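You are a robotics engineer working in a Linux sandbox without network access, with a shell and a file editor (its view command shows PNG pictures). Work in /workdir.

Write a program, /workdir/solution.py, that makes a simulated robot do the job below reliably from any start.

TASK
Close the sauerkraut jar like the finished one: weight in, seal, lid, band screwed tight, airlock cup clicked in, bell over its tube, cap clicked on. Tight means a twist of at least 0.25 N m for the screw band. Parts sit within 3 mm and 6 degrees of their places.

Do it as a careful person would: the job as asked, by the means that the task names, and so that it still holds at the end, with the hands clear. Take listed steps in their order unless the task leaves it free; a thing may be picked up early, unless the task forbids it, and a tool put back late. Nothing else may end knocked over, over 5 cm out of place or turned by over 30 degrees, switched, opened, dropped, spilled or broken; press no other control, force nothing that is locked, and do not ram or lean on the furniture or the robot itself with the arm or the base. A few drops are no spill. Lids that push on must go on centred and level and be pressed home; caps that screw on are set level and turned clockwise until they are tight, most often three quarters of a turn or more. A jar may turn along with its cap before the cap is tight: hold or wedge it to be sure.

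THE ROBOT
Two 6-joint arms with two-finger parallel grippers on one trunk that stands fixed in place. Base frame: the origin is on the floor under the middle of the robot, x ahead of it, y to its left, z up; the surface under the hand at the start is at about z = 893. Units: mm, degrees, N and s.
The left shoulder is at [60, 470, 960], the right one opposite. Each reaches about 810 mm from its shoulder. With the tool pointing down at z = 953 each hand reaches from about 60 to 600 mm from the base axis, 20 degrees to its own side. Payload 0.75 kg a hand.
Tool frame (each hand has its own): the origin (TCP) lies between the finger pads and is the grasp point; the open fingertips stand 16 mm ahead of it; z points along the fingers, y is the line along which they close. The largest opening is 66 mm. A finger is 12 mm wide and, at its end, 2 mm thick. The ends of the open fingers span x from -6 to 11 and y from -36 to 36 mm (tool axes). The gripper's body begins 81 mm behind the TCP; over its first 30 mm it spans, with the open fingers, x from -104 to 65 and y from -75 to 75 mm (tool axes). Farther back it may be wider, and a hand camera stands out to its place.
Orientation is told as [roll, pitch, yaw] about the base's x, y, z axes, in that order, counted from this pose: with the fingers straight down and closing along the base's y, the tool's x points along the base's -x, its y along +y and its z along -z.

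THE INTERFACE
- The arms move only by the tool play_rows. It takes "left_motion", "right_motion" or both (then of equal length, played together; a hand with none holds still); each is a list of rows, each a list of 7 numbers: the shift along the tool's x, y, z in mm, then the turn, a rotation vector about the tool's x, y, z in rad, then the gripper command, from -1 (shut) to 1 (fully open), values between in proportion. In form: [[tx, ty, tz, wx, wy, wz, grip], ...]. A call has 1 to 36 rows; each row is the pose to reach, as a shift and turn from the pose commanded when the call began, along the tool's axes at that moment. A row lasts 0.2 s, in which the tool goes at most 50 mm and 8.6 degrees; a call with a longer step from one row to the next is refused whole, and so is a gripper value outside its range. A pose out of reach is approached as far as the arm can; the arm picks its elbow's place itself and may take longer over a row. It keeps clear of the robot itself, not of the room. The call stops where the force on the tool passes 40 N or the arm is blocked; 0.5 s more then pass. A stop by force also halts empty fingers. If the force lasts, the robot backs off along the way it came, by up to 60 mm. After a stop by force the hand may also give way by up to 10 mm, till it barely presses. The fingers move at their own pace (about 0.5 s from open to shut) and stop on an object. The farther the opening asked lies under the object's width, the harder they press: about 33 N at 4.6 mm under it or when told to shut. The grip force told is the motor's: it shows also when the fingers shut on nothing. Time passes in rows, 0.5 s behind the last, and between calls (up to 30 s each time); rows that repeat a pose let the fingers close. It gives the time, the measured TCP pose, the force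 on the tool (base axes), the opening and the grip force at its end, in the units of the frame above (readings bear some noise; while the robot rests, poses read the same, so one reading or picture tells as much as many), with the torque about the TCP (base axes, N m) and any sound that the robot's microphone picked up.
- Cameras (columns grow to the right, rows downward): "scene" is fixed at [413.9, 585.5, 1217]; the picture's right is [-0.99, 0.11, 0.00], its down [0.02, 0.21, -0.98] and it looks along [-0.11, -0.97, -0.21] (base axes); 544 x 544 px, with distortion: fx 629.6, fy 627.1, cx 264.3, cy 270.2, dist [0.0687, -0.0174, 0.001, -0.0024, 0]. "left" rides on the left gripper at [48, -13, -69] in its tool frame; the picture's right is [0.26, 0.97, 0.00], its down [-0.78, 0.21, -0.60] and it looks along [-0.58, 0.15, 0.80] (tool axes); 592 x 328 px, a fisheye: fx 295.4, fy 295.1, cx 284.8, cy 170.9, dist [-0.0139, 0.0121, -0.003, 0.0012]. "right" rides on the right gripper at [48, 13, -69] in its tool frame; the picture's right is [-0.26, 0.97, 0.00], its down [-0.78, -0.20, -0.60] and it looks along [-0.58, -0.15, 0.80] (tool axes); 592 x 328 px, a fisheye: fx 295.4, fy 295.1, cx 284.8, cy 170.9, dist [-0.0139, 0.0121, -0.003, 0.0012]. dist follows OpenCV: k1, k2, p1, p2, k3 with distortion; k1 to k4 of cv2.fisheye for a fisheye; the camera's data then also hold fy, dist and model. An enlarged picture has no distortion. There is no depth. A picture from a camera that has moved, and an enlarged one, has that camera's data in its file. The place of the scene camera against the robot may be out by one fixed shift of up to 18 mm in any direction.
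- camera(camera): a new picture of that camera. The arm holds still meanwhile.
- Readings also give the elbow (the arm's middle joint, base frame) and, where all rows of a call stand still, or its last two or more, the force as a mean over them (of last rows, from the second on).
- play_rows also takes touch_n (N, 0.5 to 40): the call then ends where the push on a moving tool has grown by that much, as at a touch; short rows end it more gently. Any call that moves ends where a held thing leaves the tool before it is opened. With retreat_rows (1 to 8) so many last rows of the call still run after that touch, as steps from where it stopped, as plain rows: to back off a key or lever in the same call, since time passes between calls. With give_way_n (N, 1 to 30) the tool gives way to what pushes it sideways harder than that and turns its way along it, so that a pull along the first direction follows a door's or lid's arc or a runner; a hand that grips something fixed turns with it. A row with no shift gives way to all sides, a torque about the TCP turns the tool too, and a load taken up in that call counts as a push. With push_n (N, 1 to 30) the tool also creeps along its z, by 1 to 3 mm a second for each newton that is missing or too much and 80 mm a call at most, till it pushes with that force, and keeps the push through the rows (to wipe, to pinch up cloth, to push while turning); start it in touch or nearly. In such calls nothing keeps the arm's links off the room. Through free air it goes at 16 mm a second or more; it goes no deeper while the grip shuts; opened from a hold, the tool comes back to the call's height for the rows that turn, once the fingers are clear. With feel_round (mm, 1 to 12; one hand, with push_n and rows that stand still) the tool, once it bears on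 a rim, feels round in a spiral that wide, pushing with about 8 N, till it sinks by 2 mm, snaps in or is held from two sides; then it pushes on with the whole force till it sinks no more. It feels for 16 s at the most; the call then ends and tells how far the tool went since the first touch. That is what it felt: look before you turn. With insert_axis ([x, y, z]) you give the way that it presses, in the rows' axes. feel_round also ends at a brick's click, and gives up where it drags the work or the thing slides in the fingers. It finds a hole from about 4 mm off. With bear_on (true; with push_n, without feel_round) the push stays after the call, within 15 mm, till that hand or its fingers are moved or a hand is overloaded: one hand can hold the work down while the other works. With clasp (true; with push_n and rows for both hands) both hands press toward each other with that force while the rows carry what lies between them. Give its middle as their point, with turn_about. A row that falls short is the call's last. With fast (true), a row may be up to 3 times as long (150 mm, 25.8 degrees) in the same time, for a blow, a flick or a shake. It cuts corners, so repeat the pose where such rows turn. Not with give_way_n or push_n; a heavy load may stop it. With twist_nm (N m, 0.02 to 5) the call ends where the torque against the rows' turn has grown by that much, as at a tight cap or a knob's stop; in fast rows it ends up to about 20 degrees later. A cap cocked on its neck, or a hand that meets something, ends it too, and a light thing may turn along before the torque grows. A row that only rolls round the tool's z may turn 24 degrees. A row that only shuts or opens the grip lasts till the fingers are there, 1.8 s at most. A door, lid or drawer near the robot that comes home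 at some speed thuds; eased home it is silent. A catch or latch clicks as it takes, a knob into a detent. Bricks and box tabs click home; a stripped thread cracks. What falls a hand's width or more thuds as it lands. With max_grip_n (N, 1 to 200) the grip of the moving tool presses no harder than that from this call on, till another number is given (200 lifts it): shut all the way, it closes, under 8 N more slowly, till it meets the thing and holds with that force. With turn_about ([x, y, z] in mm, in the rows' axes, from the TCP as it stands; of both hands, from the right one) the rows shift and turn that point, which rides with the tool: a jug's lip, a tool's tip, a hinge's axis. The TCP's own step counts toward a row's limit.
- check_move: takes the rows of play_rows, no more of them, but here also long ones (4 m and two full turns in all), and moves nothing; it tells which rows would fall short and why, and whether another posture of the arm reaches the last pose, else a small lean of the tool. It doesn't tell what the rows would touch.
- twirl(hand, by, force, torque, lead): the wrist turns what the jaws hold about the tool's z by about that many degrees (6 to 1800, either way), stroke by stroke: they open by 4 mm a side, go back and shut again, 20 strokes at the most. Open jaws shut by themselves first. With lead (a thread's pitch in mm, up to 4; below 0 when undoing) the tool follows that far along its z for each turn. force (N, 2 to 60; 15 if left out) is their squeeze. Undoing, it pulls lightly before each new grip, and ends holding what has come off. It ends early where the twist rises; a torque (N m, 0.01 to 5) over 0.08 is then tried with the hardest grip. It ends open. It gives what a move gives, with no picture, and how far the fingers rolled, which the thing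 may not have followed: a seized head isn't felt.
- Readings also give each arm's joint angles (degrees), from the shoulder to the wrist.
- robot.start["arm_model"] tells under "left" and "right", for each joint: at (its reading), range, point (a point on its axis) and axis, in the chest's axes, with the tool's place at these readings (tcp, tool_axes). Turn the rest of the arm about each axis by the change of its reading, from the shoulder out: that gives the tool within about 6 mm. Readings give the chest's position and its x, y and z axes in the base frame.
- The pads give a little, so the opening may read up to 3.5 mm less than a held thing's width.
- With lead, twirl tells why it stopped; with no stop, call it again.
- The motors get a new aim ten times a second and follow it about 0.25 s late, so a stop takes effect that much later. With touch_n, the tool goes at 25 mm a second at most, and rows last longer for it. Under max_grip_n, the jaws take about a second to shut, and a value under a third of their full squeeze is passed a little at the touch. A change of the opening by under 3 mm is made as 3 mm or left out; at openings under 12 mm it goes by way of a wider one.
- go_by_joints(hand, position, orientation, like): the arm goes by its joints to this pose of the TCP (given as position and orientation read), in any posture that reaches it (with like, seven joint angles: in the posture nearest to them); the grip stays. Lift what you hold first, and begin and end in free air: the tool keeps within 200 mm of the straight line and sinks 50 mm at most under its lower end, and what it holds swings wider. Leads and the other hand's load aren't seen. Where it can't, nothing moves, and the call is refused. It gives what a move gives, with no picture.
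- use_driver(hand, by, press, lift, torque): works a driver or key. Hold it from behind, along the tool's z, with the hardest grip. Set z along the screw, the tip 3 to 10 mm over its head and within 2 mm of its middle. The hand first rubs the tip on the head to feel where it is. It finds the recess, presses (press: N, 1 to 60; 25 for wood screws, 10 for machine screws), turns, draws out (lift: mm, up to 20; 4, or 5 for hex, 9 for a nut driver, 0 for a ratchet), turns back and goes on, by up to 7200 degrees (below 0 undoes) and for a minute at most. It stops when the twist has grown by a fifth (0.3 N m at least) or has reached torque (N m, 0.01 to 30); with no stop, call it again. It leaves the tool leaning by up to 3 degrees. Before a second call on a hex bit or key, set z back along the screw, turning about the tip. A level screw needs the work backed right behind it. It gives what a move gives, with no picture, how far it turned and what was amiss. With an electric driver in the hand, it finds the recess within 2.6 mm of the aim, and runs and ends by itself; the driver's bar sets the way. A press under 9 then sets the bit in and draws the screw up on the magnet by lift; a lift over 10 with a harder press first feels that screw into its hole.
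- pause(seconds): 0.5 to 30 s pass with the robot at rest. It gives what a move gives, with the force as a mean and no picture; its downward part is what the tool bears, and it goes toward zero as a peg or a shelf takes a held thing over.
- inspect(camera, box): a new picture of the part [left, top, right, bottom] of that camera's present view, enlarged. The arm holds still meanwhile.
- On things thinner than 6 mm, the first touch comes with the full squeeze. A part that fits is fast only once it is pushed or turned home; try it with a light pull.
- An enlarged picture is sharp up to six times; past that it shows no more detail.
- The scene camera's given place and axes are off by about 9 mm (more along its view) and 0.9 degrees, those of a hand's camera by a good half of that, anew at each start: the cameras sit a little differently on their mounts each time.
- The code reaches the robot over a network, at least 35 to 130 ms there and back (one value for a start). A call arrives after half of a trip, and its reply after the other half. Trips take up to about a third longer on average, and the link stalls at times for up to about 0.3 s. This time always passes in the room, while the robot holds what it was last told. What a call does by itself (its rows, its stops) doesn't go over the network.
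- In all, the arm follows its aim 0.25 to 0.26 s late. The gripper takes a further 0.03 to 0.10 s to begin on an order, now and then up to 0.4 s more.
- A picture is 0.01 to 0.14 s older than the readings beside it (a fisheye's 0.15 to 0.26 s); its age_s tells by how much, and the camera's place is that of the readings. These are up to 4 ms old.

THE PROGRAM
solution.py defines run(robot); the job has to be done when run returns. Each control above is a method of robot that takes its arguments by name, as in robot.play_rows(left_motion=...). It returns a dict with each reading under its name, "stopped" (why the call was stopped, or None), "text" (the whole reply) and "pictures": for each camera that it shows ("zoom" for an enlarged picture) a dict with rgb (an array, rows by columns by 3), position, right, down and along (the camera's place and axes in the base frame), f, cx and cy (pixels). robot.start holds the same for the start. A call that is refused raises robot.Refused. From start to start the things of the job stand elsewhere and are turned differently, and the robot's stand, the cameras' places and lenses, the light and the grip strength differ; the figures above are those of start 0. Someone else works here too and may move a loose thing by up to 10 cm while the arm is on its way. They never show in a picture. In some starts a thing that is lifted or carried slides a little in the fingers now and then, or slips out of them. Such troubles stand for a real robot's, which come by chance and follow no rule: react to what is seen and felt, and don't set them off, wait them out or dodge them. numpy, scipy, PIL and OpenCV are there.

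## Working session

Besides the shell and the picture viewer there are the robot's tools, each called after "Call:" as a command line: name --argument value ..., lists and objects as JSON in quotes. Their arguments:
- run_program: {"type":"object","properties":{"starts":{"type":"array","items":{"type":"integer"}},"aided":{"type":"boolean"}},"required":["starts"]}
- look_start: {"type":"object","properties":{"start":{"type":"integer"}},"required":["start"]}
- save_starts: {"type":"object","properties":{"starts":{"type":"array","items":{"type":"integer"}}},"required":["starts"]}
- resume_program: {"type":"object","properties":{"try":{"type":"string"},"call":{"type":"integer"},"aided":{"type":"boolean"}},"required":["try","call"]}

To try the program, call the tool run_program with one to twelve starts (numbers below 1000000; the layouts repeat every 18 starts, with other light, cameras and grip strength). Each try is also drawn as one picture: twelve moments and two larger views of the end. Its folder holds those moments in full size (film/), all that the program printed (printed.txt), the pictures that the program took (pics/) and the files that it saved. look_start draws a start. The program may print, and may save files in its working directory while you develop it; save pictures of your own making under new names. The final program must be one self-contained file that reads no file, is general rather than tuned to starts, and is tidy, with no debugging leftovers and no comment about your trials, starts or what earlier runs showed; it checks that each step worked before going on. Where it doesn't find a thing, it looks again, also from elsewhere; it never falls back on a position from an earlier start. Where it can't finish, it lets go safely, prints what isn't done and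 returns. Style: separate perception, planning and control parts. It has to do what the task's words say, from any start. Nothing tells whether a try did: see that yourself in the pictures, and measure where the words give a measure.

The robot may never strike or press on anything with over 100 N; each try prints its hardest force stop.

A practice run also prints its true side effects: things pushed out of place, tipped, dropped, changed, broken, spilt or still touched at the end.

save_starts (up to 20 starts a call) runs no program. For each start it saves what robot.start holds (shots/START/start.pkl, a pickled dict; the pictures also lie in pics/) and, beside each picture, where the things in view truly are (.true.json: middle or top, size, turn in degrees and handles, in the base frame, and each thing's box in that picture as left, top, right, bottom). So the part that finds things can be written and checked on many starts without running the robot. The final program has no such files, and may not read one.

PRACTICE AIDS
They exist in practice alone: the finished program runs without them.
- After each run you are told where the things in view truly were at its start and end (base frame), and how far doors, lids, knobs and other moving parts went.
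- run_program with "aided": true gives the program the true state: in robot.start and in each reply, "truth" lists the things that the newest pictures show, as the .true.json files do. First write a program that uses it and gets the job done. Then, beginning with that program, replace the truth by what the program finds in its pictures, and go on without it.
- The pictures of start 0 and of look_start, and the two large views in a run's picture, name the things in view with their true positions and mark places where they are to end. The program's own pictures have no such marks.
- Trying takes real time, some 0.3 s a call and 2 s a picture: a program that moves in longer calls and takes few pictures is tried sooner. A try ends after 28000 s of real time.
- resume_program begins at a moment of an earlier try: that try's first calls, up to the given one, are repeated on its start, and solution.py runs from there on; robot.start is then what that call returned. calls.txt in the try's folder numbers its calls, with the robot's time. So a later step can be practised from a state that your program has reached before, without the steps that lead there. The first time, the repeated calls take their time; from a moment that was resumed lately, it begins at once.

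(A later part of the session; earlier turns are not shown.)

```bash
cd /workdir; cat src/f_task.py
```

```text
# ================================================================ the job

def trace(*words):
    pass


def show(view, fit, others, label):
    pass


class Hands:
    """The two arms at work on the scene: finding, taking and moving things."""
    TABLE = 893.0

    def __init__(self, robot):
        self.link = Link(robot)
        self.arms = [Arm(self.link, hand) for hand in ("left", "right")]
        self.scene = Scene([arm.camera for arm in self.arms], self.TABLE)
        self.space, self.bodies = Space(self.scene), self.scene.bodies
        self.last_seen = {}

    # ------------------------------------------------------------ getting about

    def check_move(self, arm, stopped):
        """Deal with a move that ended early."""
        if stopped and arm.load:
            arm.grip(arm.opening)
            self.check_grip(arm)
        if stopped:
            raise Trouble("the %s arm was %s" % (arm.hand, stopped))

    def check_grip(self, arm):
        """If the load is gone from the fingers, it has to be looked for under them, on the jar or on the table."""
        if arm.width < 0.5 * arm.grasp.hold.width:
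            fallen, arm.load = arm.load.carried(arm.pose), None
            self.lose(arm.held, fallen)
            self.scene.fallen.add(arm.held)
            if "jar" in self.bodies and np.hypot(*(fallen.base - self.bodies["jar"].base)[:2]) < 40:
                self.scene.add_to_jar(arm.held, RESTS[arm.held])
            arm.grip(FULL_OPENING, max_grip_n=200)
            raise Trouble("the %s slipped out of the fingers" % arm.held)

    def travel(self, arm, goal):
        route = plan_route(self.space, arm.kinematics, arm.angles, arm.kinematics.solve(goal)[0], arm.width, arm.load)
        if route is None:
            self.space.dead_ends.append(goal)
            raise Trouble("there is no free way for the %s arm" % arm.hand)
        for part in (route[:3], route[min(3, len(route) - 1):]) if arm.adrift else (route,):
            self.check_move(arm, arm.follow(part, free=True))

    def slide(self, arm, *goals, speed):
        self.check_move(arm, arm.slide(*goals, speed=speed))

    def park(self, arm):
        home = Pose(arm.kinematics.shoulder + (170, -70 * arm.side, 200), tool_axes(-20 * arm.side, 0))
        if arm.pose.gap(home)[0] > 30:
            with arm.out_of_routine():
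                self.travel(arm, home)

    def take_over(self, arm):
        """Clear the other arm out of this one's way."""
        for other in self.arms:
            if other is not arm:
                self.park(other)

    # ------------------------------------------------------------ finding things

    def survey(self):
        """Find all things, get to know the arms' errors on them, and map the rest of the table."""
        views = [view for arm in self.arms for view in self.tour(arm, measuring=True)]
        if not all(arm.camera.mount_support for arm in self.arms):
            raise Trouble("a hand's camera has not made out its fingertips")
        views = [view.camera.locate(view) for view in views]
        self.scene.edges = find_table_edges(views, Space.CELLS, self.scene.table)
        for name in PATCHES:
            if name not in self.bodies and not self.examine(name, views) and name in (*SEATS, "jar"):
                self.search(name)
        self.space.set_map(map_table(views, Space.CELLS, Space.HEIGHTS, self.scene.table, list(self.bodies.values())))

    def tour(self, arm, measuring=False):
        """Wide views of the table from above."""
        self.take_over(arm)
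        views = []
        for pose in survey_poses(arm):
            self.travel(arm, pose)
            views.append(arm.look_round())
            if measuring:
                self.calibrate_mount(arm, views[-1])
                for name in PATCHES:
                    if name != "cup":
                        self.sight(arm, name, [view.camera.locate(view) for view in views])
        return views

    def calibrate_mount(self, arm, view):
        """Find where the camera sits from the fingertips, if they stand out against what is behind them."""
        behind = view.read(view.likeness("bright"), view.tool.apply([[(3, y, 26) for y in range(-20, 21, 5)]]))
        if arm.camera.mount_support < 0.8 and behind.mean() > 0.5:
            shots = []
            for opening in (18.0, 42.0, FULL_OPENING):
                arm.grip(opening)
                tips = np.concatenate(both_fingers(box_points((-16, 16), (0, 14), (8, 16)), opening))
                shots.append((arm.look(arm.pose.apply(tips)), arm.width))
            mount, support = fit_mount(shots, arm.camera.nominal)
            trace("mount", arm.hand, mount.p - arm.camera.nominal.p, support)
            if support > max(0.45, arm.camera.mount_support):
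                arm.camera.fitted, arm.camera.mount_support = mount, support

    def sight(self, arm, name, views):
        """Measure a standing thing that the last of these wide views shows."""
        scene, leeway = self.scene, self.scene.leeway(arm.camera)
        guesses = [self.bodies[name]] if name in self.bodies else [
            Body(SHAPES[name], (*place[:2], scene.table)) for place in scene.candidates(views, name, Space.CELLS)[:2]]
        for guess in guesses:
            if scene.in_sight(views[-1], name, guess) and (name not in ("stand", "finished jar") or name not in self.bodies):
                view = arm.look_at(guess, leeway)
                fit = scene.measure(view, name, guess, leeway + 5)
                trace("sight", arm.hand, name, fit.base, fit.support, fit.score, fit.seen, scene.on_table(view, fit))
                if scene.on_table(view, fit):
                    scene.record(name, view, fit)
                    return

    def examine(self, name, views):
        """Look closely at the places where these wide views suggest a thing; True once it is found."""
        for place in self.scene.candidates(views, name, Space.CELLS)[:4]:
            for arm, pose in plan_overlooks(self.space, self.arms, place)[:2]:
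                self.take_over(arm)
                self.travel(arm, pose)
                view = arm.look_at(Body(self.scene.shapes[name], (*place[:2], self.scene.table)), 35)
                fit = self.scene.identify(view, name, place)
                trace("examine", arm.hand, name, place, fit.base, fit.axis, fit.support, fit.score, fit.seen)
                if self.scene.on_table(view, fit):
                    self.scene.record(name, view, fit)
                    return True
        return False

    def lose(self, name, body):
        self.scene.forget(name)
        self.last_seen[name] = body.middle()

    def search(self, name):
        """Make sure that a thing's place is known: look round where it was last, then over the whole table."""
        if name in self.bodies:
            return
        if name in self.last_seen:
            views = []
            for arm, pose in plan_overlooks(self.space, self.arms, np.r_[self.last_seen[name][:2], self.scene.table + 20])[:2]:
                self.take_over(arm)
                self.travel(arm, pose)
                views.append(arm.look_round())
            if self.examine(name, views):
                return
        if not self.examine(name, [view for arm in self.arms for view in self.tour(arm)]):
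            raise Trouble("the %s is nowhere to be seen" % name)

    def aim(self, arm, name, spread=3.0, before=None):
        """Where a thing lies as this arm sees it now; before is where it saw it from near by."""
        known = self.bodies[name]
        guess = (before or known).upper_part()
        for margin in (spread, 30):
            view = arm.look_at(guess, margin)
            fit = self.scene.measure(view, name, guess, margin)
            trace("aim", name, fit.pivot() - guess.pivot(), "tilt", angle_between(fit.axis, guess.axis),
                  "sup", fit.support, fit.score, fit.seen, np.sqrt(np.diag(fit.cov)[:3]))
            from_side = angle_between(fit.pivot() - view.pose.p, UP) < 115
            if fit.good(0.45 if margin < 30 else 0.55) and abs(fit.pivot()[2] - guess.pivot()[2]) < max(8, margin * from_side):
                self.scene.record(name, view, fit)
                if np.linalg.norm(self.bodies[name].pivot() - known.pivot()) > 15:
                    raise Trouble("the %s has been moved" % name)
                return self.scene.local(before or self.bodies[name], view, fit)
        view = arm.look_round()
        trace("presence", name, presence(view, known, self.scene.hiders(view, name, known)))
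        if presence(view, known, self.scene.hiders(view, name, known)) < 0.45:
            self.lose(name, known)
            raise Trouble("the %s is not where it was" % name)
        return before or known

    def check_load(self, arm, trust=0.0):
        """Measure how the part sits in the fingers; True if it has shifted there."""
        self.check_grip(arm)
        view = arm.look_at(arm.load.carried(arm.pose), 8)
        guess, fit = arm.load.carried(view.tool), find_load(view, trust)
        trace("load", arm.held, view.tool.R.T @ (fit.middle() - guess.middle()), "turned", angle_between(fit.axis, guess.axis),
              "sup", fit.support, fit.score, fit.seen, "w", arm.width)
        if fit.good():
            arm.load = fit.carried(view.tool.inverse())
        return fit.good() and apart(fit, guess)

    # ------------------------------------------------------------ taking and putting down

    def pick(self, name, grasp):
        arm, hold = grasp.arm, grasp.hold
        self.take_over(arm)
        arm.grip(FULL_OPENING, max_grip_n=200)
        self.travel(arm, stand_off(grasp.pose(self.bodies[name])))
        body = self.aim(arm, name, 8)
        arm.opening = max(hold.opening, CLOSE_OPENING)
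        self.slide(arm, stand_off(grasp.pose(body), CLOSE_OFF), speed=12)
        body = self.aim(arm, name)
        pose = grasp.pose(body)
        arm.grip(hold.opening)
        arm.settle(stand_off(pose, CLOSE_OFF), tolerance=1.0)
        self.slide(arm, pose, speed=5)
        miss = arm.settle(pose)
        arm.grip(0, max_grip_n=hold.squeeze)
        trace("grip", miss, arm.width, arm.reading("finger_force"))
        if miss > (6.5 if hold in holds_for(name, body, True) else 14) or not hold.width - 5.5 < arm.width < hold.width + 3:
            if arm.width < 0.3 * hold.width:
                self.lose(name, body)
                self.scene.fallen.add(name)
            self.let_go(arm, hold.opening)
            raise Trouble("the fingers did not get hold of the %s" % name)
        arm.load, arm.held, arm.grasp = body.carried(arm.pose.inverse()), name, grasp
        self.scene.forget(name)
        self.slide(arm, lifted(arm.kinematics, arm.pose, 35 if self.scene.perched(body) else 20), speed=8)
        self.check_load(arm, trust=0.5)

    def let_go(self, arm, opening, rise=0.0):
        """Open the fingers a little, rise by some millimetres, draw back, and open them fully.

        Fingers that wedge in an opening are eased off and opened again higher up."""
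        pose, arm.load = arm.pose.shifted(rise * UP), None
        arm.grip(min(opening, FULL_OPENING))
        if rise and arm.width < arm.opening - 2:
            arm.grip(arm.opening)
        if rise and arm.width < arm.opening - 2:
            trace("wedged", arm.width, arm.opening)
            arm.grip(arm.width - 3)
            self.slide(arm, pose, speed=4)
            arm.grip(opening)
        self.slide(arm, pose, stand_off(pose), speed=8)
        arm.grip(FULL_OPENING, max_grip_n=200)

    def put_down(self, arm, pose):
        """Lay the load on the table, with the tool near this pose."""
        self.travel(arm, plan_rest(self.space, arm, pose).shifted(20 * UP))
        self.check_load(arm)
        rest = plan_rest(self.space, arm, pose)
        self.slide(arm, rest, speed=5)
        arm.settle(rest, arm.load.middle(), tolerance=1.0, tries=2)
        self.bodies[arm.held] = at_rest(arm.load.carried(rest), self.scene.table)
        self.let_go(arm, arm.grasp.hold.opening)

    def set_aside(self, arm):
        """Put the load, if there is one, down at a free place."""
        if arm.load:
            landings = plan_landings(self.space, arm.held, arm.grasp)
            self.put_down(arm, landings[0][2] if landings else arm.grasp.pose(arm.grasp.body))


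class Job(Hands):
    """The steps of closing the jar."""
    TRIES = 10
    TIGHT, PITCH = 0.35, 3.5  # N m, mm
    JAR_WEIGHT = 5.0  # N
    RELEASE = 8.0  # mm by which the fingers open to let a part go
    # The jar is best moved before loose parts lie on its rim. What a move may cost before each of these goes on:
    MOVE_WORTH = {"seal": 56, "lid": 60, "band": np.inf}

    def __init__(self, robot):
        super().__init__(robot)
        self.snaps, self.misses, self.screwed = {}, collections.defaultdict(list), 0.0

    def steps(self):
        return [("survey of the table", self.survey), ("weight in", self.put_on, "weight"),
                ("seal on", self.push_in, "seal"), ("lid on", self.push_in, "lid"),
                ("band screwed tight", self.screw_on), ("cup clicked in", self.click_on, "cup"),
                ("bell over the tube", self.put_on, "bell"), ("cap clicked on", self.click_on, "cap")]

    def work(self):
        """Do the steps in turn; returns the names of those that are not done."""
        undone = itertools.dropwhile(lambda step: self.persist(*step), self.steps())
        return [title for title, *_ in undone]

    def persist(self, title, step, *arguments):
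        """Try a step till it works; a picture or a plan that makes no sense counts as a failed try."""
        self.space.dead_ends.clear()
        for _ in range(self.TRIES):
            try:
                step(*arguments)
                return True
            except (Trouble, ArithmeticError, LookupError, ValueError, cv2.error) as trouble:
                trace("caught", trouble)
                print("%s: %s" % (title, trouble))
        return False

    def clear_away(self):
        """Put down whatever is held and take both hands out of the way."""
        for arm in sorted(self.arms, key=lambda arm: arm.load is None):
            self.persist("putting down", self.set_aside, arm)
            self.persist("parking", self.park, arm)

    # ------------------------------------------------------------ setting parts on

    def find_jar(self, name):
        """Make sure that the jar's place is known. If it can't be found with this part on it, the part has come off."""
        try:
            self.search("jar")
        except Trouble:
            if name not in self.scene.fitted:
                raise
            self.scene.take_from_jar(name)
            self.last_seen[name], self.screwed = self.last_seen["jar"], 0.0
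            self.search("jar")

    def put_on(self, name):
        """Set a part on the jar, unless it is there already, and see that it lies in its place."""
        self.find_jar(name)
        sights = self.sights_of_jar()
< truncated lines 311-326 >
...ATS[name])
        if proud > 4:
            raise Trouble("the %s does not go down" % name)

    def click_on(self, name):
        """Set a part on and press it, harder and harder till it snaps home."""
        if name not in self.scene.fitted or self.link.snaps == self.snaps.setdefault(name, self.link.snaps):
            self.put_on(name)
        if self.link.snaps == self.snaps[name]:
            self.press(name, 36)
        if self.link.snaps == self.snaps[name]:
            raise Trouble("the %s did not click" % name)
        self.scene.add_to_jar(name, SEATS[name])

    def fetch(self, name):
        """Get a part into a hand that can set it on the jar; an awkwardly placed one is shifted first.

        A close-fitting part that has turned in the fingers, or has missed twice, is put down and taken anew."""
        for arm in self.arms:
            if arm.load and arm.held == name and arm.grasp.hold in holds_for(name, arm.grasp.body, True):
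                if name not in HOOKED_IN or arm.grasp.skew(arm.load) < 12 and len(self.misses[name, arm.hand]) % 3 != 2:
                    return arm
            self.set_aside(arm)
        self.search(name)
        grasps = plan_grasps(self.space, self.arms, name, True)
        if not grasps or grasps[0][0] > 32:
            for cost, grasp, pose in plan_stagings(self.space, self.arms, name)[:1]:
                trace("staging", name, cost, grasps[:1] and grasps[0][0], grasp.arm.hand, angle_between(pose.R[:, 2], -UP), pose.p)
                if not grasps or cost + 6 < grasps[0][0]:
                    self.pick(name, grasp)
                    self.put_down(grasp.arm, pose)
                    self.aim(grasp.arm, name, 8)
                    grasps = plan_grasps(self.space, self.arms, name, True)
        if not grasps:
            self.space.margin = max(self.space.margin - 1.5, -2)
            self.lose(name, self.bodies[name])
            raise Trouble("there is no way to take the %s" % name)
        grasp, self.space.margin = grasps[0][1], Space.MARGIN
        trace("grasp", name, grasps[0][0], grasp.arm.hand, angle_between(grasp.relative.R[:, 2], -UP))
        self.pick(name, grasp)
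        return grasp.arm

    def set_on(self, arm, name):
        """Lower the held part onto the jar and let it go there; returns the jar as the arm saw it last."""
        settings = plan_settings(self.space, arm.kinematics, arm.load, arm.pose.R, arm.width)
        if not settings:
            self.set_aside(arm)
            raise Trouble("the %s can't be brought to the jar in this grip" % name)
        axes = settings[0][1]
        self.take_over(arm)
        self.travel(arm, plan_lookout(self.space, arm, axes))
        jar = self.aim(arm, "jar", 8)
        self.travel(arm, load_pose(arm.load, axes, jar.point(jar.height + 20)))
        self.check_load(arm)
        self.slide(arm, load_pose(arm.load, axes, jar.point(jar.height + 8)), speed=6)
        jar = self.aim(arm, "jar", before=jar)
        upright = find_afar(self.link.watch(jar), jar) if name == "cap" else None
        height, way = self.line_up(arm, axes, jar)
        self.slide(arm, *way, speed=3)
        arm.settle(way[-1], arm.load.base, tolerance=0.9 if name == "bell" else 1.5, tries=3, height=0.6)
        self.check_load(arm)
        held = arm.load.carried(arm.pose)
        offset = held.base - jar.point(height)
        trace("lowered", name, height, offset, held.tilt())
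        if offset[2] > 3.5 or np.hypot(*offset[:2]) > (2.5 if name == "bell" else 5) or held.tilt() > 7:
            self.misses[name, arm.hand].append(offset)
            self.slide(arm, arm.pose.shifted((jar.point(jar.height + 28) - held.base)[2] * UP), speed=6)
            raise Trouble("the %s did not go straight down" % name)
        if height <= RESTS[name] + 1:
            self.slide(arm, arm.pose.shifted((jar.point(RESTS[name] - 2.5) - held.base)[2] * UP), speed=2)
        elif offset[2] < -2:
            self.slide(arm, arm.pose.shifted(-offset[2] * UP), speed=2)
        if upright:
            self.stand_flat(arm, jar, upright)
        self.scene.add_to_jar(name, RESTS[name])
        self.let_go(arm, arm.width + self.RELEASE, rise=12)
        return jar

    def stand_flat(self, arm, jar, upright):
        """Where the hand has tipped the jar, ease it back. If it rocked back by itself, the loose bell would slide aside."""
        for _ in range(6):
            aside = sway(self.link.watch(jar), upright)
            trace("sway", aside, upright.support, upright.score, upright.seen, upright.base - jar.base)
            if np.linalg.norm(aside) < 0.5:
                return
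            back = -unit(aside) * min(np.linalg.norm(aside) + 0.3, 3)
            arm.settle(arm.pose.shifted(back), arm.load.base, tolerance=0.5, tries=2)

    def line_up(self, arm, axes, jar):
        """Bring the load to the start of its way onto the jar; returns the height where that ends, and its poses."""
        for _ in range(4):
            height = release_height(jar, arm.load, axes, arm.width + self.RELEASE, arm.held)
            entry = plan_entry(self.space, arm, axes, jar, height, self.misses[arm.held, arm.hand])
            if not entry:
                break
            first, *way = entry
            self.slide(arm, first, speed=4)
            arm.settle(first, arm.load.base, tolerance=0.5, height=1.0 if len(way) > 1 else 0.3)
            trace("lined up", arm.held, arm.pose.apply(arm.load.base) - first.apply(arm.load.base))
            if not self.check_load(arm):
                return height, way
        self.slide(arm, arm.pose.shifted(20 * UP), speed=6)
        raise Trouble("the %s has shifted in the fingers" % arm.held)

    def sights_of_jar(self):
        """Go to places that overlook the jar's top; at each, yield the arm and the jar as that sees it."""
        jar = self.bodies["jar"]
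        for arm, pose in plan_overlooks(self.space, self.arms, jar.point(jar.height - 10))[:2]:
            self.take_over(arm)
            self.travel(arm, pose)
            yield arm, self.aim(arm, "jar", 8)

    def check_seat(self, name, sights):
        """See that a part lies in its place on the jar. If no sight shows that, it counts as a loose thing again."""
        scene, best = self.scene, Fit(SHAPES[name], self.bodies["jar"].base)
        for arm, jar in sights:
            fit = scene.find_on_jar(arm.look_at(Body(SHAPES[name], jar.point(scene.fitted[name] + 2)), 10), name, jar)
            trace("seat", name, fit.base - jar.point(SEATS[name]), fit.tilt(), fit.support, fit.score, fit.seen)
            if seated(name, fit, jar):
                if name in SNUG:
                    scene.add_to_jar(name, max((fit.base - jar.base)[2], SEATS[name]))
                return
            best = max(best, fit, key=lambda entry: entry.score)
        scene.take_from_jar(name)
        scene.fallen.add(name)
        if best.good(0.55):
            self.bodies[name] = Body(SHAPES[name], best.base, best.axis)
        else:
            self.lose(name, self.bodies["jar"])
        raise Trouble("the %s does not lie in its place" % name)

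    # ------------------------------------------------------------ screwing

    def bring_jar_near(self, worth=np.inf):
        """If need be, carry the jar low over the table to where one hand can hold it and the other stand upright over it."""
        self.search("jar")
        move = plan_jar_move(self.space, self.arms, worth)
        if move:
            arm, axes, goal, height = move
            trace("moving jar", arm.hand, angle_between(axes[:, 2], -UP), goal.apply(PAD) - self.bodies["jar"].point(NECK_HEIGHT), height)
            with self.holding_jar(arm, axes) as jar:
                self.carry_jar(arm, jar, goal, height)
            self.aim(arm, "jar", 8)

    @contextlib.contextmanager
    def holding_jar(self, arm, axes):
        """For a while, hold the jar by its neck; gives the jar as the arm saw it."""
        self.take_over(arm)
        self.travel(arm, stand_off(holding_pose(self.bodies["jar"], axes)))
        jar = self.aim(arm, "jar", 8)
        pose = holding_pose(jar, axes)
        try:
            arm.settle(stand_off(pose), PAD, tolerance=2.0, tries=2)
            self.slide(arm, pose, speed=8)
            arm.settle(pose, PAD, tolerance=1.0)
            arm.grip(0, max_grip_n=NECK_HOLD.squeeze)
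            trace("neck", arm.width, arm.reading("finger_force"), arm.pose.apply(PAD) - pose.apply(PAD))
            if abs(arm.width - NECK_HOLD.width + 1) > 3.5:
                raise Trouble("the fingers did not get hold of the jar")
            yield jar
        finally:
            self.let_go(arm, FULL_OPENING)

    def carry_jar(self, arm, jar, goal, height):
        """Lift the held jar a little, carry it, and leave it standing in the fingers."""
        start = arm.pose
        self.lose("jar", jar)
        try:
            with arm.out_of_routine(self.JAR_WEIGHT):
                self.slide(arm, start.shifted(height * UP), speed=4)
                arm.settle(start.shifted(height * UP), PAD, tolerance=4.0, tries=3)
                self.slide(arm, goal.shifted(height * UP), speed=12)
                self.slide(arm, goal, speed=3)
        finally:
            arm.slide(arm.pose.shifted((start.p - arm.pose.p)[2] * UP), speed=3)
        self.bodies["jar"] = at_rest(jar.carried(arm.pose @ start.inverse()), self.scene.table)

    def screw_on(self):
        """Set the band on. Then one hand holds the jar by its neck while the other turns the band."""
        if self.screwed < 90:
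            self.put_on("band")
        self.bring_jar_near()
        plans = plan_screwing(self.space, self.arms)
        if not plans:
            raise Trouble("there is no place to screw the band on")
        _, turner, holder, axes = plans[0]
        trace("screwing", plans[0][0], turner.hand, angle_between(axes[:, 2], -UP))
        with self.holding_jar(holder, axes):
            with self.space.supposing(holder=cylinder(holder.pose.p, 110, 90, 300, -axes[:, 2])):
                self.travel(turner, turning_pose(turner.kinematics, self.bodies["jar"], RESTS["band"] + 35))
            self.turn_band(turner)
        self.scene.add_to_jar("band", SEATS["band"])

    def turn_band(self, arm):
        """From above the band: take it and turn it, stroke by stroke, till it is tight."""
        jar = self.aim(arm, "jar", 10)
        self.slide(arm, turning_pose(arm.kinematics, jar, RESTS["band"] + 22), speed=8)
        jar = self.aim(arm, "jar")
        pose, axis = turning_pose(arm.kinematics, jar, self.scene.fitted["band"]), np.array([0, 0, 16.0])
        arm.settle(pose.shifted(20 * UP), axis, tolerance=0.5)
        try:
            self.slide(arm, pose, speed=5)
            if arm.settle(pose, axis) > 4:
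                raise Trouble("the fingers did not get down round the band")
            self.tighten(arm)
        finally:
            self.scene.add_to_jar("band", max(RESTS["band"] - self.PITCH * self.screwed / 360, SEATS["band"]))
            arm.grip(FULL_OPENING, max_grip_n=200)
            arm.slide(arm.pose.shifted(35 * UP), speed=8)
            self.park(arm)

    def tighten(self, arm):
        """Turn till the twist holds against a second, slow try."""
        stroke, resisted, limit = 0.0, False, self.screwed + 1100
        arm.grip(0, max_grip_n=30)
        while self.screwed < limit:
            if stroke > 2 * ROLL_LIMIT - 24:
                arm.grip(FULL_OPENING, max_grip_n=200)
                arm.roll(-stroke, 20)
                arm.grip(0, max_grip_n=30)
                stroke = 0.0
            if abs(arm.width - STANDING_HOLDS["band"].width + 1.5) > 3:
                raise Trouble("the fingers did not get hold of the band")
            before = arm.angles[5]
            stopped = arm.roll(*((24, 2) if resisted else (min(2 * ROLL_LIMIT - stroke, 160), 6)), self.PITCH, twist_nm=self.TIGHT)
            gained = (before - arm.angles[5]) * arm.side
            self.screwed, stroke = self.screwed + gained, stroke + gained
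            trace("turned", self.screwed, gained, stopped, arm.width, arm.reading("wrist_torque"), arm.pose.p)
            if stopped and resisted and gained < 10:
                break
            resisted = bool(stopped)
        if self.screwed < 200:
            arm.roll(-stroke - 10, 6, self.PITCH)
        if not 200 <= self.screwed < limit:
            self.screwed = 0.0
            raise Trouble("the band does not follow its thread")

    # ------------------------------------------------------------ pressing

    def press(self, name, limit):
        """Press on a part with the fingertips, with up to this force (N), or till it snaps.

        Returns the arm and the jar as that saw it."""
        plans = plan_pressing(self.space, self.arms)
        if not plans:
            raise Trouble("there is no way to press on the %s" % name)
        (_, arm, axes), jar, (height, opening) = plans[0], self.bodies["jar"], PRESSES[name]
        trace("pressing", arm.hand, angle_between(axes[:, 2], -UP))
        tip = lowest_tip(axes)
        self.take_over(arm)
        self.travel(arm, pressing_pose(axes, jar.point(jar.height + 22)))
        jar = self.aim(arm, "jar", 8)
        self.slide(arm, pressing_pose(axes, jar.point(jar.height + 7)), speed=8)
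        jar = self.aim(arm, "jar", before=jar)
        over, touch = (pressing_pose(axes, jar.point(z)) for z in (jar.height + 7, self.scene.fitted[name] + height))
        arm.settle(over, tip, tolerance=0.5)
        arm.grip(opening, max_grip_n=12)
        if arm.width > opening + 10:
            self.let_go(arm, FULL_OPENING)
            raise Trouble("the fingers did not shut over the %s" % name)
        self.slide(arm, touch, speed=3)
        arm.settle(touch, tip, tolerance=1.0, tries=2)
        self.bear_down(arm, tip, limit)
        self.slide(arm, over.shifted(16 * UP), speed=6)
        arm.grip(FULL_OPENING, max_grip_n=200)
        return arm, jar

    def bear_down(self, arm, tip, limit):
        """Press harder and harder, up to a limit or a snap, and ease off. The tip is kept from drifting, which tips the jar."""
        rest, start, snaps, steering = arm.command, arm.pose.apply(tip), self.link.snaps, np.zeros(2)
        for force in range(4, limit + 1, 4):
            if arm.bear(rest, -force * UP, tip, force * steering):
                return
            drift = (arm.pose.apply(tip) - start)[:2]
            steering = np.clip(steering - drift / (force + 4), -0.25, 0.25)
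            trace("press", force, drift, steering, arm.reading("contact_force"))
            if self.link.snaps > snaps or np.linalg.norm(drift) > 6:
                break
        if not arm.bear(rest, -force * UP, tip, force * steering):
            arm.bear(rest, 0 * UP, tip, (0, 0), rows=12)


def run(robot):
    job = Job(robot)
    undone = job.work()
    job.clear_away()
    print("Not done: " + ", ".join(undone) if undone else "The jar is closed.")
```

```bash
cd /workdir; sed -n 305,332p src/f_task.py; cat src/e_control.py
```

```text
            self.search("jar")

    def put_on(self, name):
        """Set a part on the jar, unless it is there already, and see that it lies in its place."""
        self.find_jar(name)
        sights = self.sights_of_jar()
        if name not in self.scene.fitted:
            if name in self.MOVE_WORTH and not any(arm.load for arm in self.arms):
                self.bring_jar_near(self.MOVE_WORTH[name])
            arm = self.fetch(name)
            self.snaps[name] = self.link.snaps
            sights = itertools.chain([(arm, self.set_on(arm, name))], sights)
        self.check_seat(name, sights)

    def push_in(self, name):
        """Set a snug part on, and push it down if it has not dropped into its seat by itself."""
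        self.put_on(name)
        for force, play in ((24, 1.5), (32, 2.5)):
            if self.scene.fitted[name] > SEATS[name] + play:
                self.check_seat(name, itertools.chain([self.press(name, force)], self.sights_of_jar()))
        proud = self.scene.fitted[name] - SEATS[name]
        self.scene.add_to_jar(name, SEATS[name])
        if proud > 4:
            raise Trouble("the %s does not go down" % name)

    def click_on(self, name):
        """Set a part on and press it, harder and harder till it snaps home."""
        if name not in self.scene.fitted or self.link.snaps == self.snaps.setdefault(name, self.link.snaps):


# ================================================================ control

class Trouble(Exception):
    """A step did not go as planned."""


class Slack:
    """How far each joint stays behind its command: a sag, plus friction against its last motion."""
    FRICTION = np.array([0.2, 0.65, 0.5, 0.25, 0.33, 0.25])

    def __init__(self):
        self.state = np.c_[np.zeros(6), self.FRICTION]
        self.cov = np.array([np.diag([0.4, 0.3 * f]) ** 2 for f in self.FRICTION])

    def doubt(self, degrees):
        self.cov[:, 0, 0] += degrees ** 2

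    def learn(self, lag, ways, moved):
        """Take in the lag after a move; only joints that slid tell anything."""
        for i in np.flatnonzero(ways * moved > 0.12):
            rate = np.array([1.0, ways[i]])
            gain = self.cov[i] @ rate / (rate @ self.cov[i] @ rate + 0.11 ** 2)
            self.state[i] += gain * (lag[i] - rate @ self.state[i])
            self.cov[i] -= np.outer(gain, rate @ self.cov[i])
        self.state[:, 1] = np.clip(self.state[:, 1], 0.3 * self.FRICTION, 2 * self.FRICTION)

    def lead(self, ways):
        return self.state[:, 0] + ways * self.state[:, 1]


class Link:
    """The robot's controls, with a count of the snaps that its microphone has heard."""

    def __init__(self, robot):
        self.robot, self.start, self.snaps = robot, robot.start, 0

    def call(self, control, **arguments):
        try:
            reply = getattr(self.robot, control)(**arguments)
        except self.robot.Refused as refusal:
            raise Trouble("the robot refused a call: %s" % refusal) from refusal
        self.snaps += any(line.startswith("heard") and ("snap" in line or "click" in line) for line in reply["text"].splitlines())
        return reply

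    def watch(self, body):
        """An enlarged picture of an upright body from the fixed camera."""
        whole = View(self.start["pictures"]["scene"], camera_pose(self.start["pictures"]["scene"]))
        ends = whole.project([body.point(-30), body.point(body.height + 20)])
        side = int(np.clip(np.ptp(ends[:, 1]), 64, whole.size.min()))
        corner = np.clip(ends.mean(0) - side / 2, 0, whole.size - side).astype(int)
        picture = self.call("inspect", camera="scene", box=[*corner.tolist(), *(corner + side).tolist()])["pictures"]["zoom"]
        cast = whole.cast()
        return View(picture, camera_pose(picture), 1.0 if cast is None else cast)


class Arm:
    """Moves one arm in true (calibrated) coordinates."""
    ROWS = 36
    STIFFNESS = np.array([43.0, 255.0, 230.0, 40.0, 55.0, 10.0])  # N m per radian

    def __init__(self, link, hand):
        self.link, self.hand, self.reply = link, hand, link.start
        self.kinematics = Kinematics(link.start, hand)
        self.camera = Camera(link.start, hand, self.kinematics)
        self.command, self.slack, self.adrift = read_pose(link.start, hand), Slack(), False
        self.opening, self.load, self.held, self.grasp = FULL_OPENING, None, None, None
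        self.side, self.burden = 1 if hand == "left" else -1, 0.0

    def reading(self, name):
        return self.reply[f"{self.hand}_{name}"]

    @property
    def angles(self):
        return self.kinematics.solve(read_pose(self.reply, self.hand))[0] + self.camera.offsets

    @property
    def pose(self):
        return self.kinematics.pose(self.angles)

    @property
    def width(self):
        return self.reading("grip_width")

    def send(self, poses, **options):
        """Play poses of the robot's own reckoning as rows. Returns why it stopped, or None."""
        grip = float(np.clip(2 * self.opening / FULL_OPENING - 1, -1, 1))
        for first in range(0, len(poses), self.ROWS):
            part, back = poses[first:first + self.ROWS], self.command.inverse()
            rows = [[*step.p.tolist(), *turn_of(step.R).tolist(), grip] for step in (back @ pose for pose in part)]
            self.reply = self.link.call("play_rows", **{self.hand + "_motion": rows}, **options)
            self.command = part[-1]
            if self.reply["stopped"]:
                # The robot's aim is now somewhere near the place it has got to; the next free move tells where.
                self.command, self.adrift = read_pose(self.reply, self.hand), True
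                return self.reply["stopped"]
        return None

    def follow(self, path, urge=0.0, free=False):
        """Go through a list of joint angles, leading each joint by its slack. Returns why it stopped, or None.

        A path is free if it ends with hand and load touching nothing."""
        start = last = self.angles
        ways, turned_at, aims = np.zeros(6), start.copy(), []
        offsets = self.camera.offsets - self.wind_up(self.burden * UP, PAD)
        for angles in path:
            new = np.where(np.abs(angles - last) > 0.03, np.sign(angles - last), ways)
            turned_at = np.where(new != ways, last, turned_at)
            last = np.where(np.abs(angles - last) > 0.03, angles, last)
            ways = new
            aims.append(angles - offsets + self.slack.lead(ways) + urge)
        lead = self.slack.lead(ways) + urge
        aims += [aims[-1], aims[-1], path[-1] - offsets + self.slack.lead(0.3 * ways)]
        poses = [self.command]
        for aim in aims:
            poses += steps(poses[-1], self.kinematics.pose(aim), 45, 8)
        stopped = self.send(poses[1:])
        self.slack.doubt(min(0.3, 0.02 + 0.01 * np.abs(self.angles - start).max()))
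        distance, angle = self.pose.gap(self.kinematics.pose(path[-1]))
        if not stopped and (distance > 25 or angle > 10):
            self.command, self.slack, self.adrift = read_pose(self.reply, self.hand), Slack(), True
            return "off its course"
        if self.adrift and not stopped and (free or not self.load and self.opening > self.width - 1):
            self.command = self.kinematics.pose(self.angles - offsets + self.slack.lead(0.3 * ways))
            self.adrift = False
        elif not stopped and not self.adrift:
            self.slack.learn(path[-1] + lead - self.angles, ways, self.angles - turned_at)
        return stopped

    @contextlib.contextmanager
    def out_of_routine(self, burden=0.0):
        """For moves that mislead about the joints' slack: those near the shoulder, and those with a heavy burden (N)."""
        slack, self.burden = copy.deepcopy(self.slack), burden
        try:
            yield
        finally:
            self.slack, self.burden = slack, 0.0

    def slide(self, *goals, speed):
        """Go straight to each of these poses, by at most speed mm a row."""
        poses = [self.pose]
        for goal in goals:
            poses += steps(poses[-1], goal, speed, min(6, 0.6 * speed))
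        return self.follow([self.kinematics.solve(pose)[0] for pose in poses[1:]])

    def settle(self, goal, point=FINGERTIPS, tolerance=0.7, tries=5, height=1.0):
        """Nudge the joints till a point of the tool is where the goal has it. Returns the miss (mm).

        A miss in height counts by the given share. A joint that sticks is urged on harder each time."""
        weights, urge = np.array([1, 1, height, 0.5, 0.5, 0.5]), np.zeros(6)
        for attempt in range(tries + 1):
            pose, before = self.pose, self.angles
            miss = weights * np.r_[goal.apply(point) - pose.apply(point), np.degrees(turn_of(goal.R @ pose.R.T))]
            if attempt == tries or np.linalg.norm(miss[:3]) < tolerance and np.linalg.norm(miss[3:]) < 0.75:
                return float(np.linalg.norm(miss[:3]))
            change = joint_nudge(weights[:, None] * self.kinematics.rates(before, point), miss)
            urge *= urge * change > 0
            self.follow([before + change], urge)
            trace("nudge", *np.r_[change, urge, self.angles - before])
            stuck = (self.angles - before) * np.sign(change) < 0.06
            urge = np.clip(stuck * (urge + np.clip(change, -0.35, 0.35)), -0.7, 0.7)

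    def wind_up(self, force, point):
        """How far (degrees) the joints' springs have to be wound up for a point of the tool to bear with a force."""
        torques = np.degrees(self.kinematics.rates(self.angles, point)[:3].T @ force) / 1000
        return np.degrees(torques / self.STIFFNESS)

    def bear(self, rest, force, point, aside, rows=4):
        """From a command at rest, have a point of the tool bear with a force.

        Waist and wrist, which have the least friction, urge the point aside by (x, y) mm."""
        start, goal = self.kinematics.solve(self.command)[0], self.kinematics.solve(rest)[0] + self.wind_up(force, point)
        goal[[0, 4]] += np.linalg.solve(self.kinematics.rates(self.angles, point)[:2, [0, 4]], aside)
        rows = max(rows, int(np.abs(goal - start).max() / 3))
        return self.send([self.kinematics.pose(start + (goal - start) * k / rows) for k in range(1, rows + 1)])

    def roll(self, degrees, step, lead=0.0, **options):
        """Turn the tool about itself, clockwise as seen from behind, and follow a thread with this lead (mm)."""
        turns = np.linspace(0, degrees, int(np.ceil(abs(degrees) / step)) + 1)[1:]
        return self.send([self.command @ Pose((0, 0, lead * by / 360), spin(UP, by)) for by in turns], **options)

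    def grip(self, opening, **options):
        self.opening = opening
        self.send([self.command] * 2, **options)

    def look(self, points):
        """An enlarged picture of the space round these points."""
        picture = self.link.call("inspect", camera=self.hand, box=self.camera.box(self.pose, points))["pictures"]["zoom"]
        return self.camera.view(picture, self.width, self.load)

    def look_at(self, body, margin):
        return self.look(body.middle() + (body.hull() - body.middle()) * (1.1 + margin / body.radius))

    def look_round(self):
        """The camera's whole picture."""
        picture = self.link.call("camera", camera=self.hand)["pictures"][self.hand]
        view = self.camera.view(picture, self.width, self.load, WideView)
        cast = view.cast()
        if cast is not None:
            self.camera.casts.append(cast)
            view.white = self.camera.white()
        return view


def steps(start, goal, shift, angle):
    """Evenly spaced poses from one pose to another, the first left out."""
    distance, turned = start.gap(goal)
    count = int(max(1, np.ceil(distance / shift), np.ceil(turned / angle)))
    return [start.toward(goal, k / count) for k in range(1, count + 1)]


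def joint_nudge(rates, miss):
    """Small joint changes that take out a miss, by as few joints as will do: each one that moves adds its own error."""
    best = (miss @ miss, np.zeros(6))
    for code in range(1, 64):
        used = [i for i in range(6) if code >> i & 1]
        change = np.zeros(6)
        change[used] = np.linalg.solve(rates[:, used].T @ rates[:, used] + 0.05 * np.eye(len(used)), rates[:, used].T @ miss)
        cost = np.sum((rates @ change - miss) ** 2) + 0.08 ** 2 * np.sum(rates[:, used] ** 2)
        if cost < best[0]:
            best = (cost, change)
    return best[1]
```

```bash
cd /workdir; sed -n 1,300p src/d_planning.py
```

```text
# ================================================================ planning

class Space:
    """What an arm must keep clear of: the table, the scene's bodies, and a map of whatever else stands about."""
    CELL, MARGIN = 5.0, 2.5
    CELLS = np.mgrid[152.5:850:CELL, -597.5:550:CELL].transpose(1, 2, 0)
    HEIGHTS = np.arange(2.5, 215, CELL)

    def __init__(self, scene):
        self.scene, self.bodies, self.margin, self.dead_ends = scene, scene.bodies, self.MARGIN, []
        self.set_map(np.ones((*self.CELLS.shape[:2], len(self.HEIGHTS)), bool))

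    def set_map(self, filled):
        """Take a map of the filled cells over the table. The table is sure to be there between the things on it."""
        free = np.pad(~filled, ((0, 0), (0, 0), (0, 16)), constant_values=True)
        free[0, 0, 0] = False
        self.field = (self.CELL * (ndimage.distance_transform_edt(free) - 0.5)).astype(np.float32)
        if self.bodies:
            sides = ConvexHull(np.concatenate([body.hull()[:, :2] for body in self.bodies.values()])).equations
            sides = np.r_[sides - (0, 0, 25), self.scene.edges]
            self.bare = np.minimum(self.CELL * ndimage.distance_transform_edt(~filled.any(2)),
                                   -(self.CELLS @ sides[:, :2].T + sides[:, 2]).max(-1))

    @contextlib.contextmanager
    def supposing(self, **bodies):
        """For a while, have these bodies in the space, and those that are given as None out of it."""
        actual, self.bodies = self.bodies, {name: body for name, body in {**self.bodies, **bodies}.items() if body}
        try:
            yield
        finally:
            self.bodies = actual

    def distance(self, points, skip=()):
        """How near these points come to anything but the table and the skipped bodies."""
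        cells = (points - np.r_[self.CELLS[0, 0], self.scene.table + self.HEIGHTS[0]]) / self.CELL
        least = min(60.0, ndimage.map_coordinates(self.field, cells.T, order=1, mode="nearest").min())
        for name, body in self.bodies.items():
            if name not in skip:
                offset = points - body.middle()
                along = offset @ body.axis
                out = np.sqrt(np.maximum(np.sum(offset ** 2, 1) - along ** 2, 0)) - body.radius
                along = np.abs(along) - (body.height - body.low) / 2
                least = min(least, (np.hypot(np.maximum(out, 0), np.maximum(along, 0))
                                    + np.minimum(np.maximum(out, along), 0)).min())
        return float(least)

    def dead_end(self, pose):
        """Whether a pose is like one to which no way was found."""
        return any(distance < 15 and angle < 10 for distance, angle in map(pose.gap, self.dead_ends))

    def spots(self, radius, skip=()):
        """Places on the table with this much bare table all round, and how much each has."""
        cells, room = self.CELLS[::2, ::2].reshape(-1, 2), self.bare[::2, ::2].ravel()
        for name, body in self.bodies.items():
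            if name not in skip:
                room = np.minimum(room, np.linalg.norm(cells - body.middle()[:2], axis=1) - footprint(body))
        return np.c_[cells, np.full(len(cells), self.scene.table)][room >= radius], room[room >= radius]

    def clearance(self, kinematics, angles, opening, target=(), load=None):
        """Room (mm) round an arm and its load. The fingers may touch the target bodies."""
        joints, _, tool = kinematics.chain(angles)
        hand, table = tool.apply(HAND_POINTS), self.scene.table
        forearm = joints[2] + np.linspace(0, 1, 10)[:, None] * (joints[4] - joints[2])
        front = tool.apply(np.concatenate(both_fingers(FINGER_POINTS, opening) + ([load.hull()] if load else [])))
        room = min(self.distance(hand), self.distance(front, target), self.distance(forearm) - 32,
                   hand[:, 2].min() - table + 3)
        if target:
            return min(room, 8 * (front[:2 * len(FINGER_POINTS), 2].min() - table))
        return min(room, front[:, 2].min() - table)


def footprint(body):
    """The radius of the table that a body takes up."""
    return np.hypot(body.radius, body.lies() * body.height / 2)


# ---------------------------------------------------------------- routes

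CLIMBING_STEPS = np.array(list(itertools.product((-1.2, 0, 1.2), (-1.5, 0, 1.5), (-2, 0, 2), (0,), (-3, 0, 3), (0,))))


def within_reach(kinematics, pose):
    """Joint angles for a pose, drawn in toward the shoulder as far as that takes."""
    wrist = pose.apply(kinematics.wrist) - kinematics.shoulder
    reach, limit = np.hypot(*wrist[:2]), np.sqrt(max((kinematics.span - 16) ** 2 - wrist[2] ** 2, 150 ** 2))
    if reach > limit:
        pose = pose.shifted((limit / reach - 1) * wrist * (1, 1, 0))
    return np.clip(kinematics.solve(pose)[0], *kinematics.limits)


def lifted(kinematics, pose, height):
    """A pose raised by some height; near full stretch, where the arm is hard to steer, it is also drawn back."""
    return kinematics.pose(within_reach(kinematics, pose.shifted(height * UP)))


def joint_line(kinematics, start, goal, shift=30.0):
    """Evenly spaced joint angles from start to goal, the first left out."""
    coarse = [kinematics.pose(start + share * (goal - start)) for share in np.linspace(0, 1, 5)]
    gaps = np.array([a.gap(b) for a, b in zip(coarse, coarse[1:])]).max(0) * 4
    count = int(max(1, np.ceil(gaps[0] / shift), np.ceil(gaps[1] / 7), np.ceil(np.abs(goal - start).max() / 9)))
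    return [start + k / count * (goal - start) for k in range(1, count + 1)]


def plan_route(space, kinematics, start, goal, opening, load=None):
    """Joint angles that lead from start to goal over the things in between; None if no way is found."""
    def room(angles):
        return space.clearance(kinematics, angles, opening, load=load)

    def raised(angles, height):
        pose = kinematics.pose(angles)
        return within_reach(kinematics, pose.shifted(max(height - pose.p[2], 30) * UP))

    ends = [(kinematics.pose(angles), room(angles) - 2.5) for angles in (start, goal)]

    def clear(corners, margin):
        """Whether a way has the margin; near its ends it may have as little room as they have."""
        for a, b in zip(corners, corners[1:]):
            for angles in joint_line(kinematics, a, b, 14.0):
                pose = kinematics.pose(angles)
                if room(angles) < min([margin] + [there + 0.005 * margin * np.dot(end.gap(pose), (1, 2)) for end, there in ends]):
                    return False
        return True

    def way_up(angles, margin):
        """From an end to where the tool can rise: the end alone, or with a step back from under something."""
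        pose = kinematics.pose(angles)
        if clear([angles, raised(angles, pose.p[2] + 90)], margin):
            return [angles]
        return [angles, within_reach(kinematics, pose @ Pose((0, 0, -75)))]

    def climb(angles, margin):
        """From an end up into the open, toward more room and height, by small steps where it is tight."""
        way = [angles]
        while len(way) < 20 and kinematics.pose(way[-1]).p[2] < OVERHEAD - 15:
            options = way[-1] + np.clip(room(way[-1]) / 15, 0.3, 1) * CLIMBING_STEPS
            way.append(max(options, key=lambda option: min(room(option), margin + 8) + 0.2 * kinematics.pose(option).p[2]
                           if kinematics.ease(kinematics.pose(option)) > 0 else -np.inf))
        return way

    lower = min(end.p[2] for end, _ in ends)
    for leave, margin in ((way_up, 22), (way_up, 12), (climb, 12), (way_up, 5), (climb, 5)) if room(goal) > 0 else ():
        out, home = leave(start, margin), leave(goal, margin)[::-1]
        ways = [[start, goal]] + [out + [raised(out[-1], lower + lift), raised(home[0], lower + lift)] + home
                                  for lift in (40, 80, 120, 160, 200, 250)] + [out + home]
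        for corners in ways:
            if clear(corners, margin):
                return [angles for a, b in zip(corners, corners[1:]) for angles in joint_line(kinematics, a, b)]
    return None


def posture_cost(space, kinematics, poses, openings, target, load=None):
    """Low where the poses are well within reach and have room; infinite where they don't."""
    ease = min(kinematics.ease(pose) for pose in poses)
    if ease < 0 or any(map(space.dead_end, poses)):
        return np.inf
    room = np.inf
    for pose, opening in zip(poses, np.broadcast_to(openings, len(poses))):
        room = min(room, space.clearance(kinematics, kinematics.solve(pose)[0], opening, target, load))
        if room < space.margin:
            return np.inf
    return 0.4 * max(25 - ease, 0) + 0.12 * max(20 - room, 0) ** 2


def cheapest(entries):
    """Those of these (cost, ...) entries that can be done, the cheapest first."""
    return sorted((entry for entry in entries if np.isfinite(entry[0])), key=lambda entry: entry[0])


def best_of(entries, further_cost, limit=np.inf):
    """The cheapest (cost, choice) entry under a limit, once a further cost of the choice is added; else (limit, None)."""
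    best = (limit, None)
    for cost, choice in cheapest(entries):
        if cost < best[0]:
            best = min(best, (cost + further_cost(choice), choice), key=lambda entry: entry[0])
    return best


# ---------------------------------------------------------------- places to look from

OVERHEAD = 1155.0


def survey_poses(arm):
    """Poses high over the table from which a hand's camera sees it from several sides."""
    for x, y, lean, roll in ((450, 110, 32, 150), (590, 90, 50, 160), (560, 260, 40, 160), (540, 400, 36, 160),
                             (330, 340, 4, 0), (260, 200, 0, 0), (330, 60, 20, 0)):
        place = np.array([x, y * arm.side, OVERHEAD])
        yield Pose(place, tool_axes(heading_of(place - arm.kinematics.shoulder), lean, roll * arm.side))


def plan_overlooks(space, arms, place):
    """(arm, pose) for a few clear views of a place from high above, each from another side."""
    found, chosen = [], []
    for arm, swing, lean, roll in itertools.product(arms, (-35, 0, 35), range(0, 61, 12), (-150, -90, 0, 90, 150)):
        axes = tool_axes(heading_of(place - arm.kinematics.shoulder) + swing, lean, roll)
        along, eye = axes @ arm.camera.mount.R[:, 2], axes @ arm.camera.mount.p
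        if angle_between(along, -UP) < 55:
            pose = Pose(place - eye - along * (place[2] - eye[2] - OVERHEAD) / along[2], axes)
            sight_line = place + np.linspace(0.2, 1, 16)[:, None] * (pose.p + eye - place)
            cost = posture_cost(space, arm.kinematics, [pose], FULL_OPENING, ()) + 0.3 * angle_between(along, -UP)
            found.append((cost + max(25 - space.distance(sight_line), 0) + 0.01 * arm.pose.gap(pose)[0], arm, pose))
    for _, arm, pose in cheapest(found):
        if all(np.linalg.norm(pose.p - other.p) > 110 for _, other in chosen):
            chosen.append((arm, pose))
    return chosen


# ---------------------------------------------------------------- grasps

class Hold:
    """How a part is taken: its width there, the squeeze (N), the places along its axis and the tool's leans.

    A hold aside from the axis takes a ring by its wall."""

    def __init__(self, width, squeeze, places, leans, aside=0.0, play=14.0):
        self.width, self.squeeze, self.places, self.leans, self.aside = width, squeeze, places, leans, aside
        self.opening = min(FULL_OPENING, width + play)


# For standing parts the place is the height of the fingertips; for lying ones the lean is toward the foot.
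STANDING_HOLDS = {
    "weight": Hold(14.5, 25, [14], range(0, 37, 6)),
    "seal": Hold(8.6, 12, [3], range(0, 43, 6), aside=22.7),
    "lid": Hold(21.8, 20, [11], range(0, 49, 6)),
    "band": Hold(62.2, 25, [5], range(0, 49, 6)),
    "cup": Hold(34.0, 12, [48], range(0, 49, 6)),
    "bell": Hold(20.9, 12, [21], range(0, 49, 6)),
    "cap": Hold(39.8, 14, [3], range(0, 43, 6)),
}
LYING_HOLDS = {"cup": Hold(34.0, 12, [45, 35, 55], range(0, 49, 12)), "bell": Hold(20.9, 12, [24], range(12, 49, 12), play=10)}
# Holds for laying a part that stands upside down on its side.
TIPPING_HOLDS = {"cup": Hold(34.0, 12, [26], range(48, 67, 6)), "bell": Hold(20.9, 12, [12], range(48, 67, 6))}
# Holds that serve only to shift a part on the table.
SHIFTING_HOLDS = {
    "weight": [Hold(14.5, 25, [14], range(42, 61, 6))],
    "lid": [Hold(21.8, 20, [11], range(54, 61, 6))],
    "seal": [Hold(8.6, 12, [5], range(45, 55, 3), aside=22.7)],
    "band": [Hold(62.2, 25, [9, 13], range(48, 64, 2))],
    "cap": [Hold(39.8, 14, [3], (48,)), Hold(39.8, 14, [7], range(48, 58, 3))],
    "bell": [Hold(20.9, 12, [16], range(54, 67, 6))],
}
LYING_SHIFTING_HOLDS = {
    "cup": [Hold(34.0, 12, [40, 28, 55], range(-48, 0, 12)), Hold(34.0, 12, [58], range(-24, 37, 12), play=8),
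            Hold(10.0, 20, [7.5], range(-48, 0, 12), play=9)],
    "bell": [Hold(20.9, 12, [15, 7, 24], range(-48, 49, 24), play=8)],
}
TIP_CORNERS = np.array([(8.2, 0, 16), (-1.8, 0, 16)])
STAND_OFF = np.array([8.0, 0.0, -46.0])
CLOSE_OFF, CLOSE_OPENING = 0.45, 44.0


def resting_frame(body):
    """A frame at the lower end of a thing at rest; it turns with a thing that lies and tilts with one that stands askew."""
    return Pose(body.lower_end(), spin(UP, heading_of(body.axis)) if body.lies() else shortest_turn(body.resting_axis(), body.axis))


def at_rest(body, table):
    """A body as it settles on the table under where it is."""
    axis, height = body.resting_axis(), body.radius if body.lies() else body.height / 2
    return Body(body.shapes, np.r_[body.middle()[:2], table + height] - body.height / 2 * axis, axis)


def lowest_tip(axes):
    """The corner of the shut fingertips that is lowest with these tool axes."""
    return TIP_CORNERS[np.argmin(TIP_CORNERS @ axes[2])]


def upright_grasp(body, height, axes, aside=0.0):
    """The tool's pose for taking a standing part with these axes and the fingertips at this height."""
    pose = Pose(-axes @ (PAD + (0, aside, 0)), axes)
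    return resting_frame(body) @ pose.shifted((height - pose.apply(lowest_tip(axes))[2]) * UP)


def grasp_groups(body, hold, outward):
    """Lists of (cost, pose) for taking a part; within a list it sits alike in the fingers."""
    for (rank, place), lean, side in itertools.product(enumerate(hold.places), hold.leans, (0, 180)):
        if body.lies():
            axes = tool_axes(heading_of(-body.axis), lean, side)
            pose = Pose(body.point(place) - axes @ (PAD - (0, 0, 1)), axes)
            if body.distance(pose.apply(FINGER_POINTS + (0, hold.width / 2 + 1, 0))).min() > 0.8:
                yield [(2 * rank + 0.1 * abs(abs(lean) - 24) + 0.2 * abs(roll),
                        pose.turned(spin(body.axis, roll), body.base)) for roll in range(-40, 41, 8)]
        else:
            for aside in {hold.aside, -hold.aside}:
                yield [(2 * rank + 0.25 * lean + 0.04 * abs(swing) + side / 18,
                        upright_grasp(body, place, tool_axes(outward + swing, lean, side), aside))
                       for swing in (-7, 7, *range(-120, 121, 15))]


def stand_off(pose, share=1.0):
    """The pose from which the tool comes to a grasp, with the part in view."""
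    return pose @ Pose(share * STAND_OFF)


def load_pose(load, axes, foot):
    """The tool's pose, with axes near these, that has a load upright with its foot at a point."""
    axes = shortest_turn(axes @ load.axis, UP) @ axes
    return Pose(foot - axes @ load.base, axes)
```

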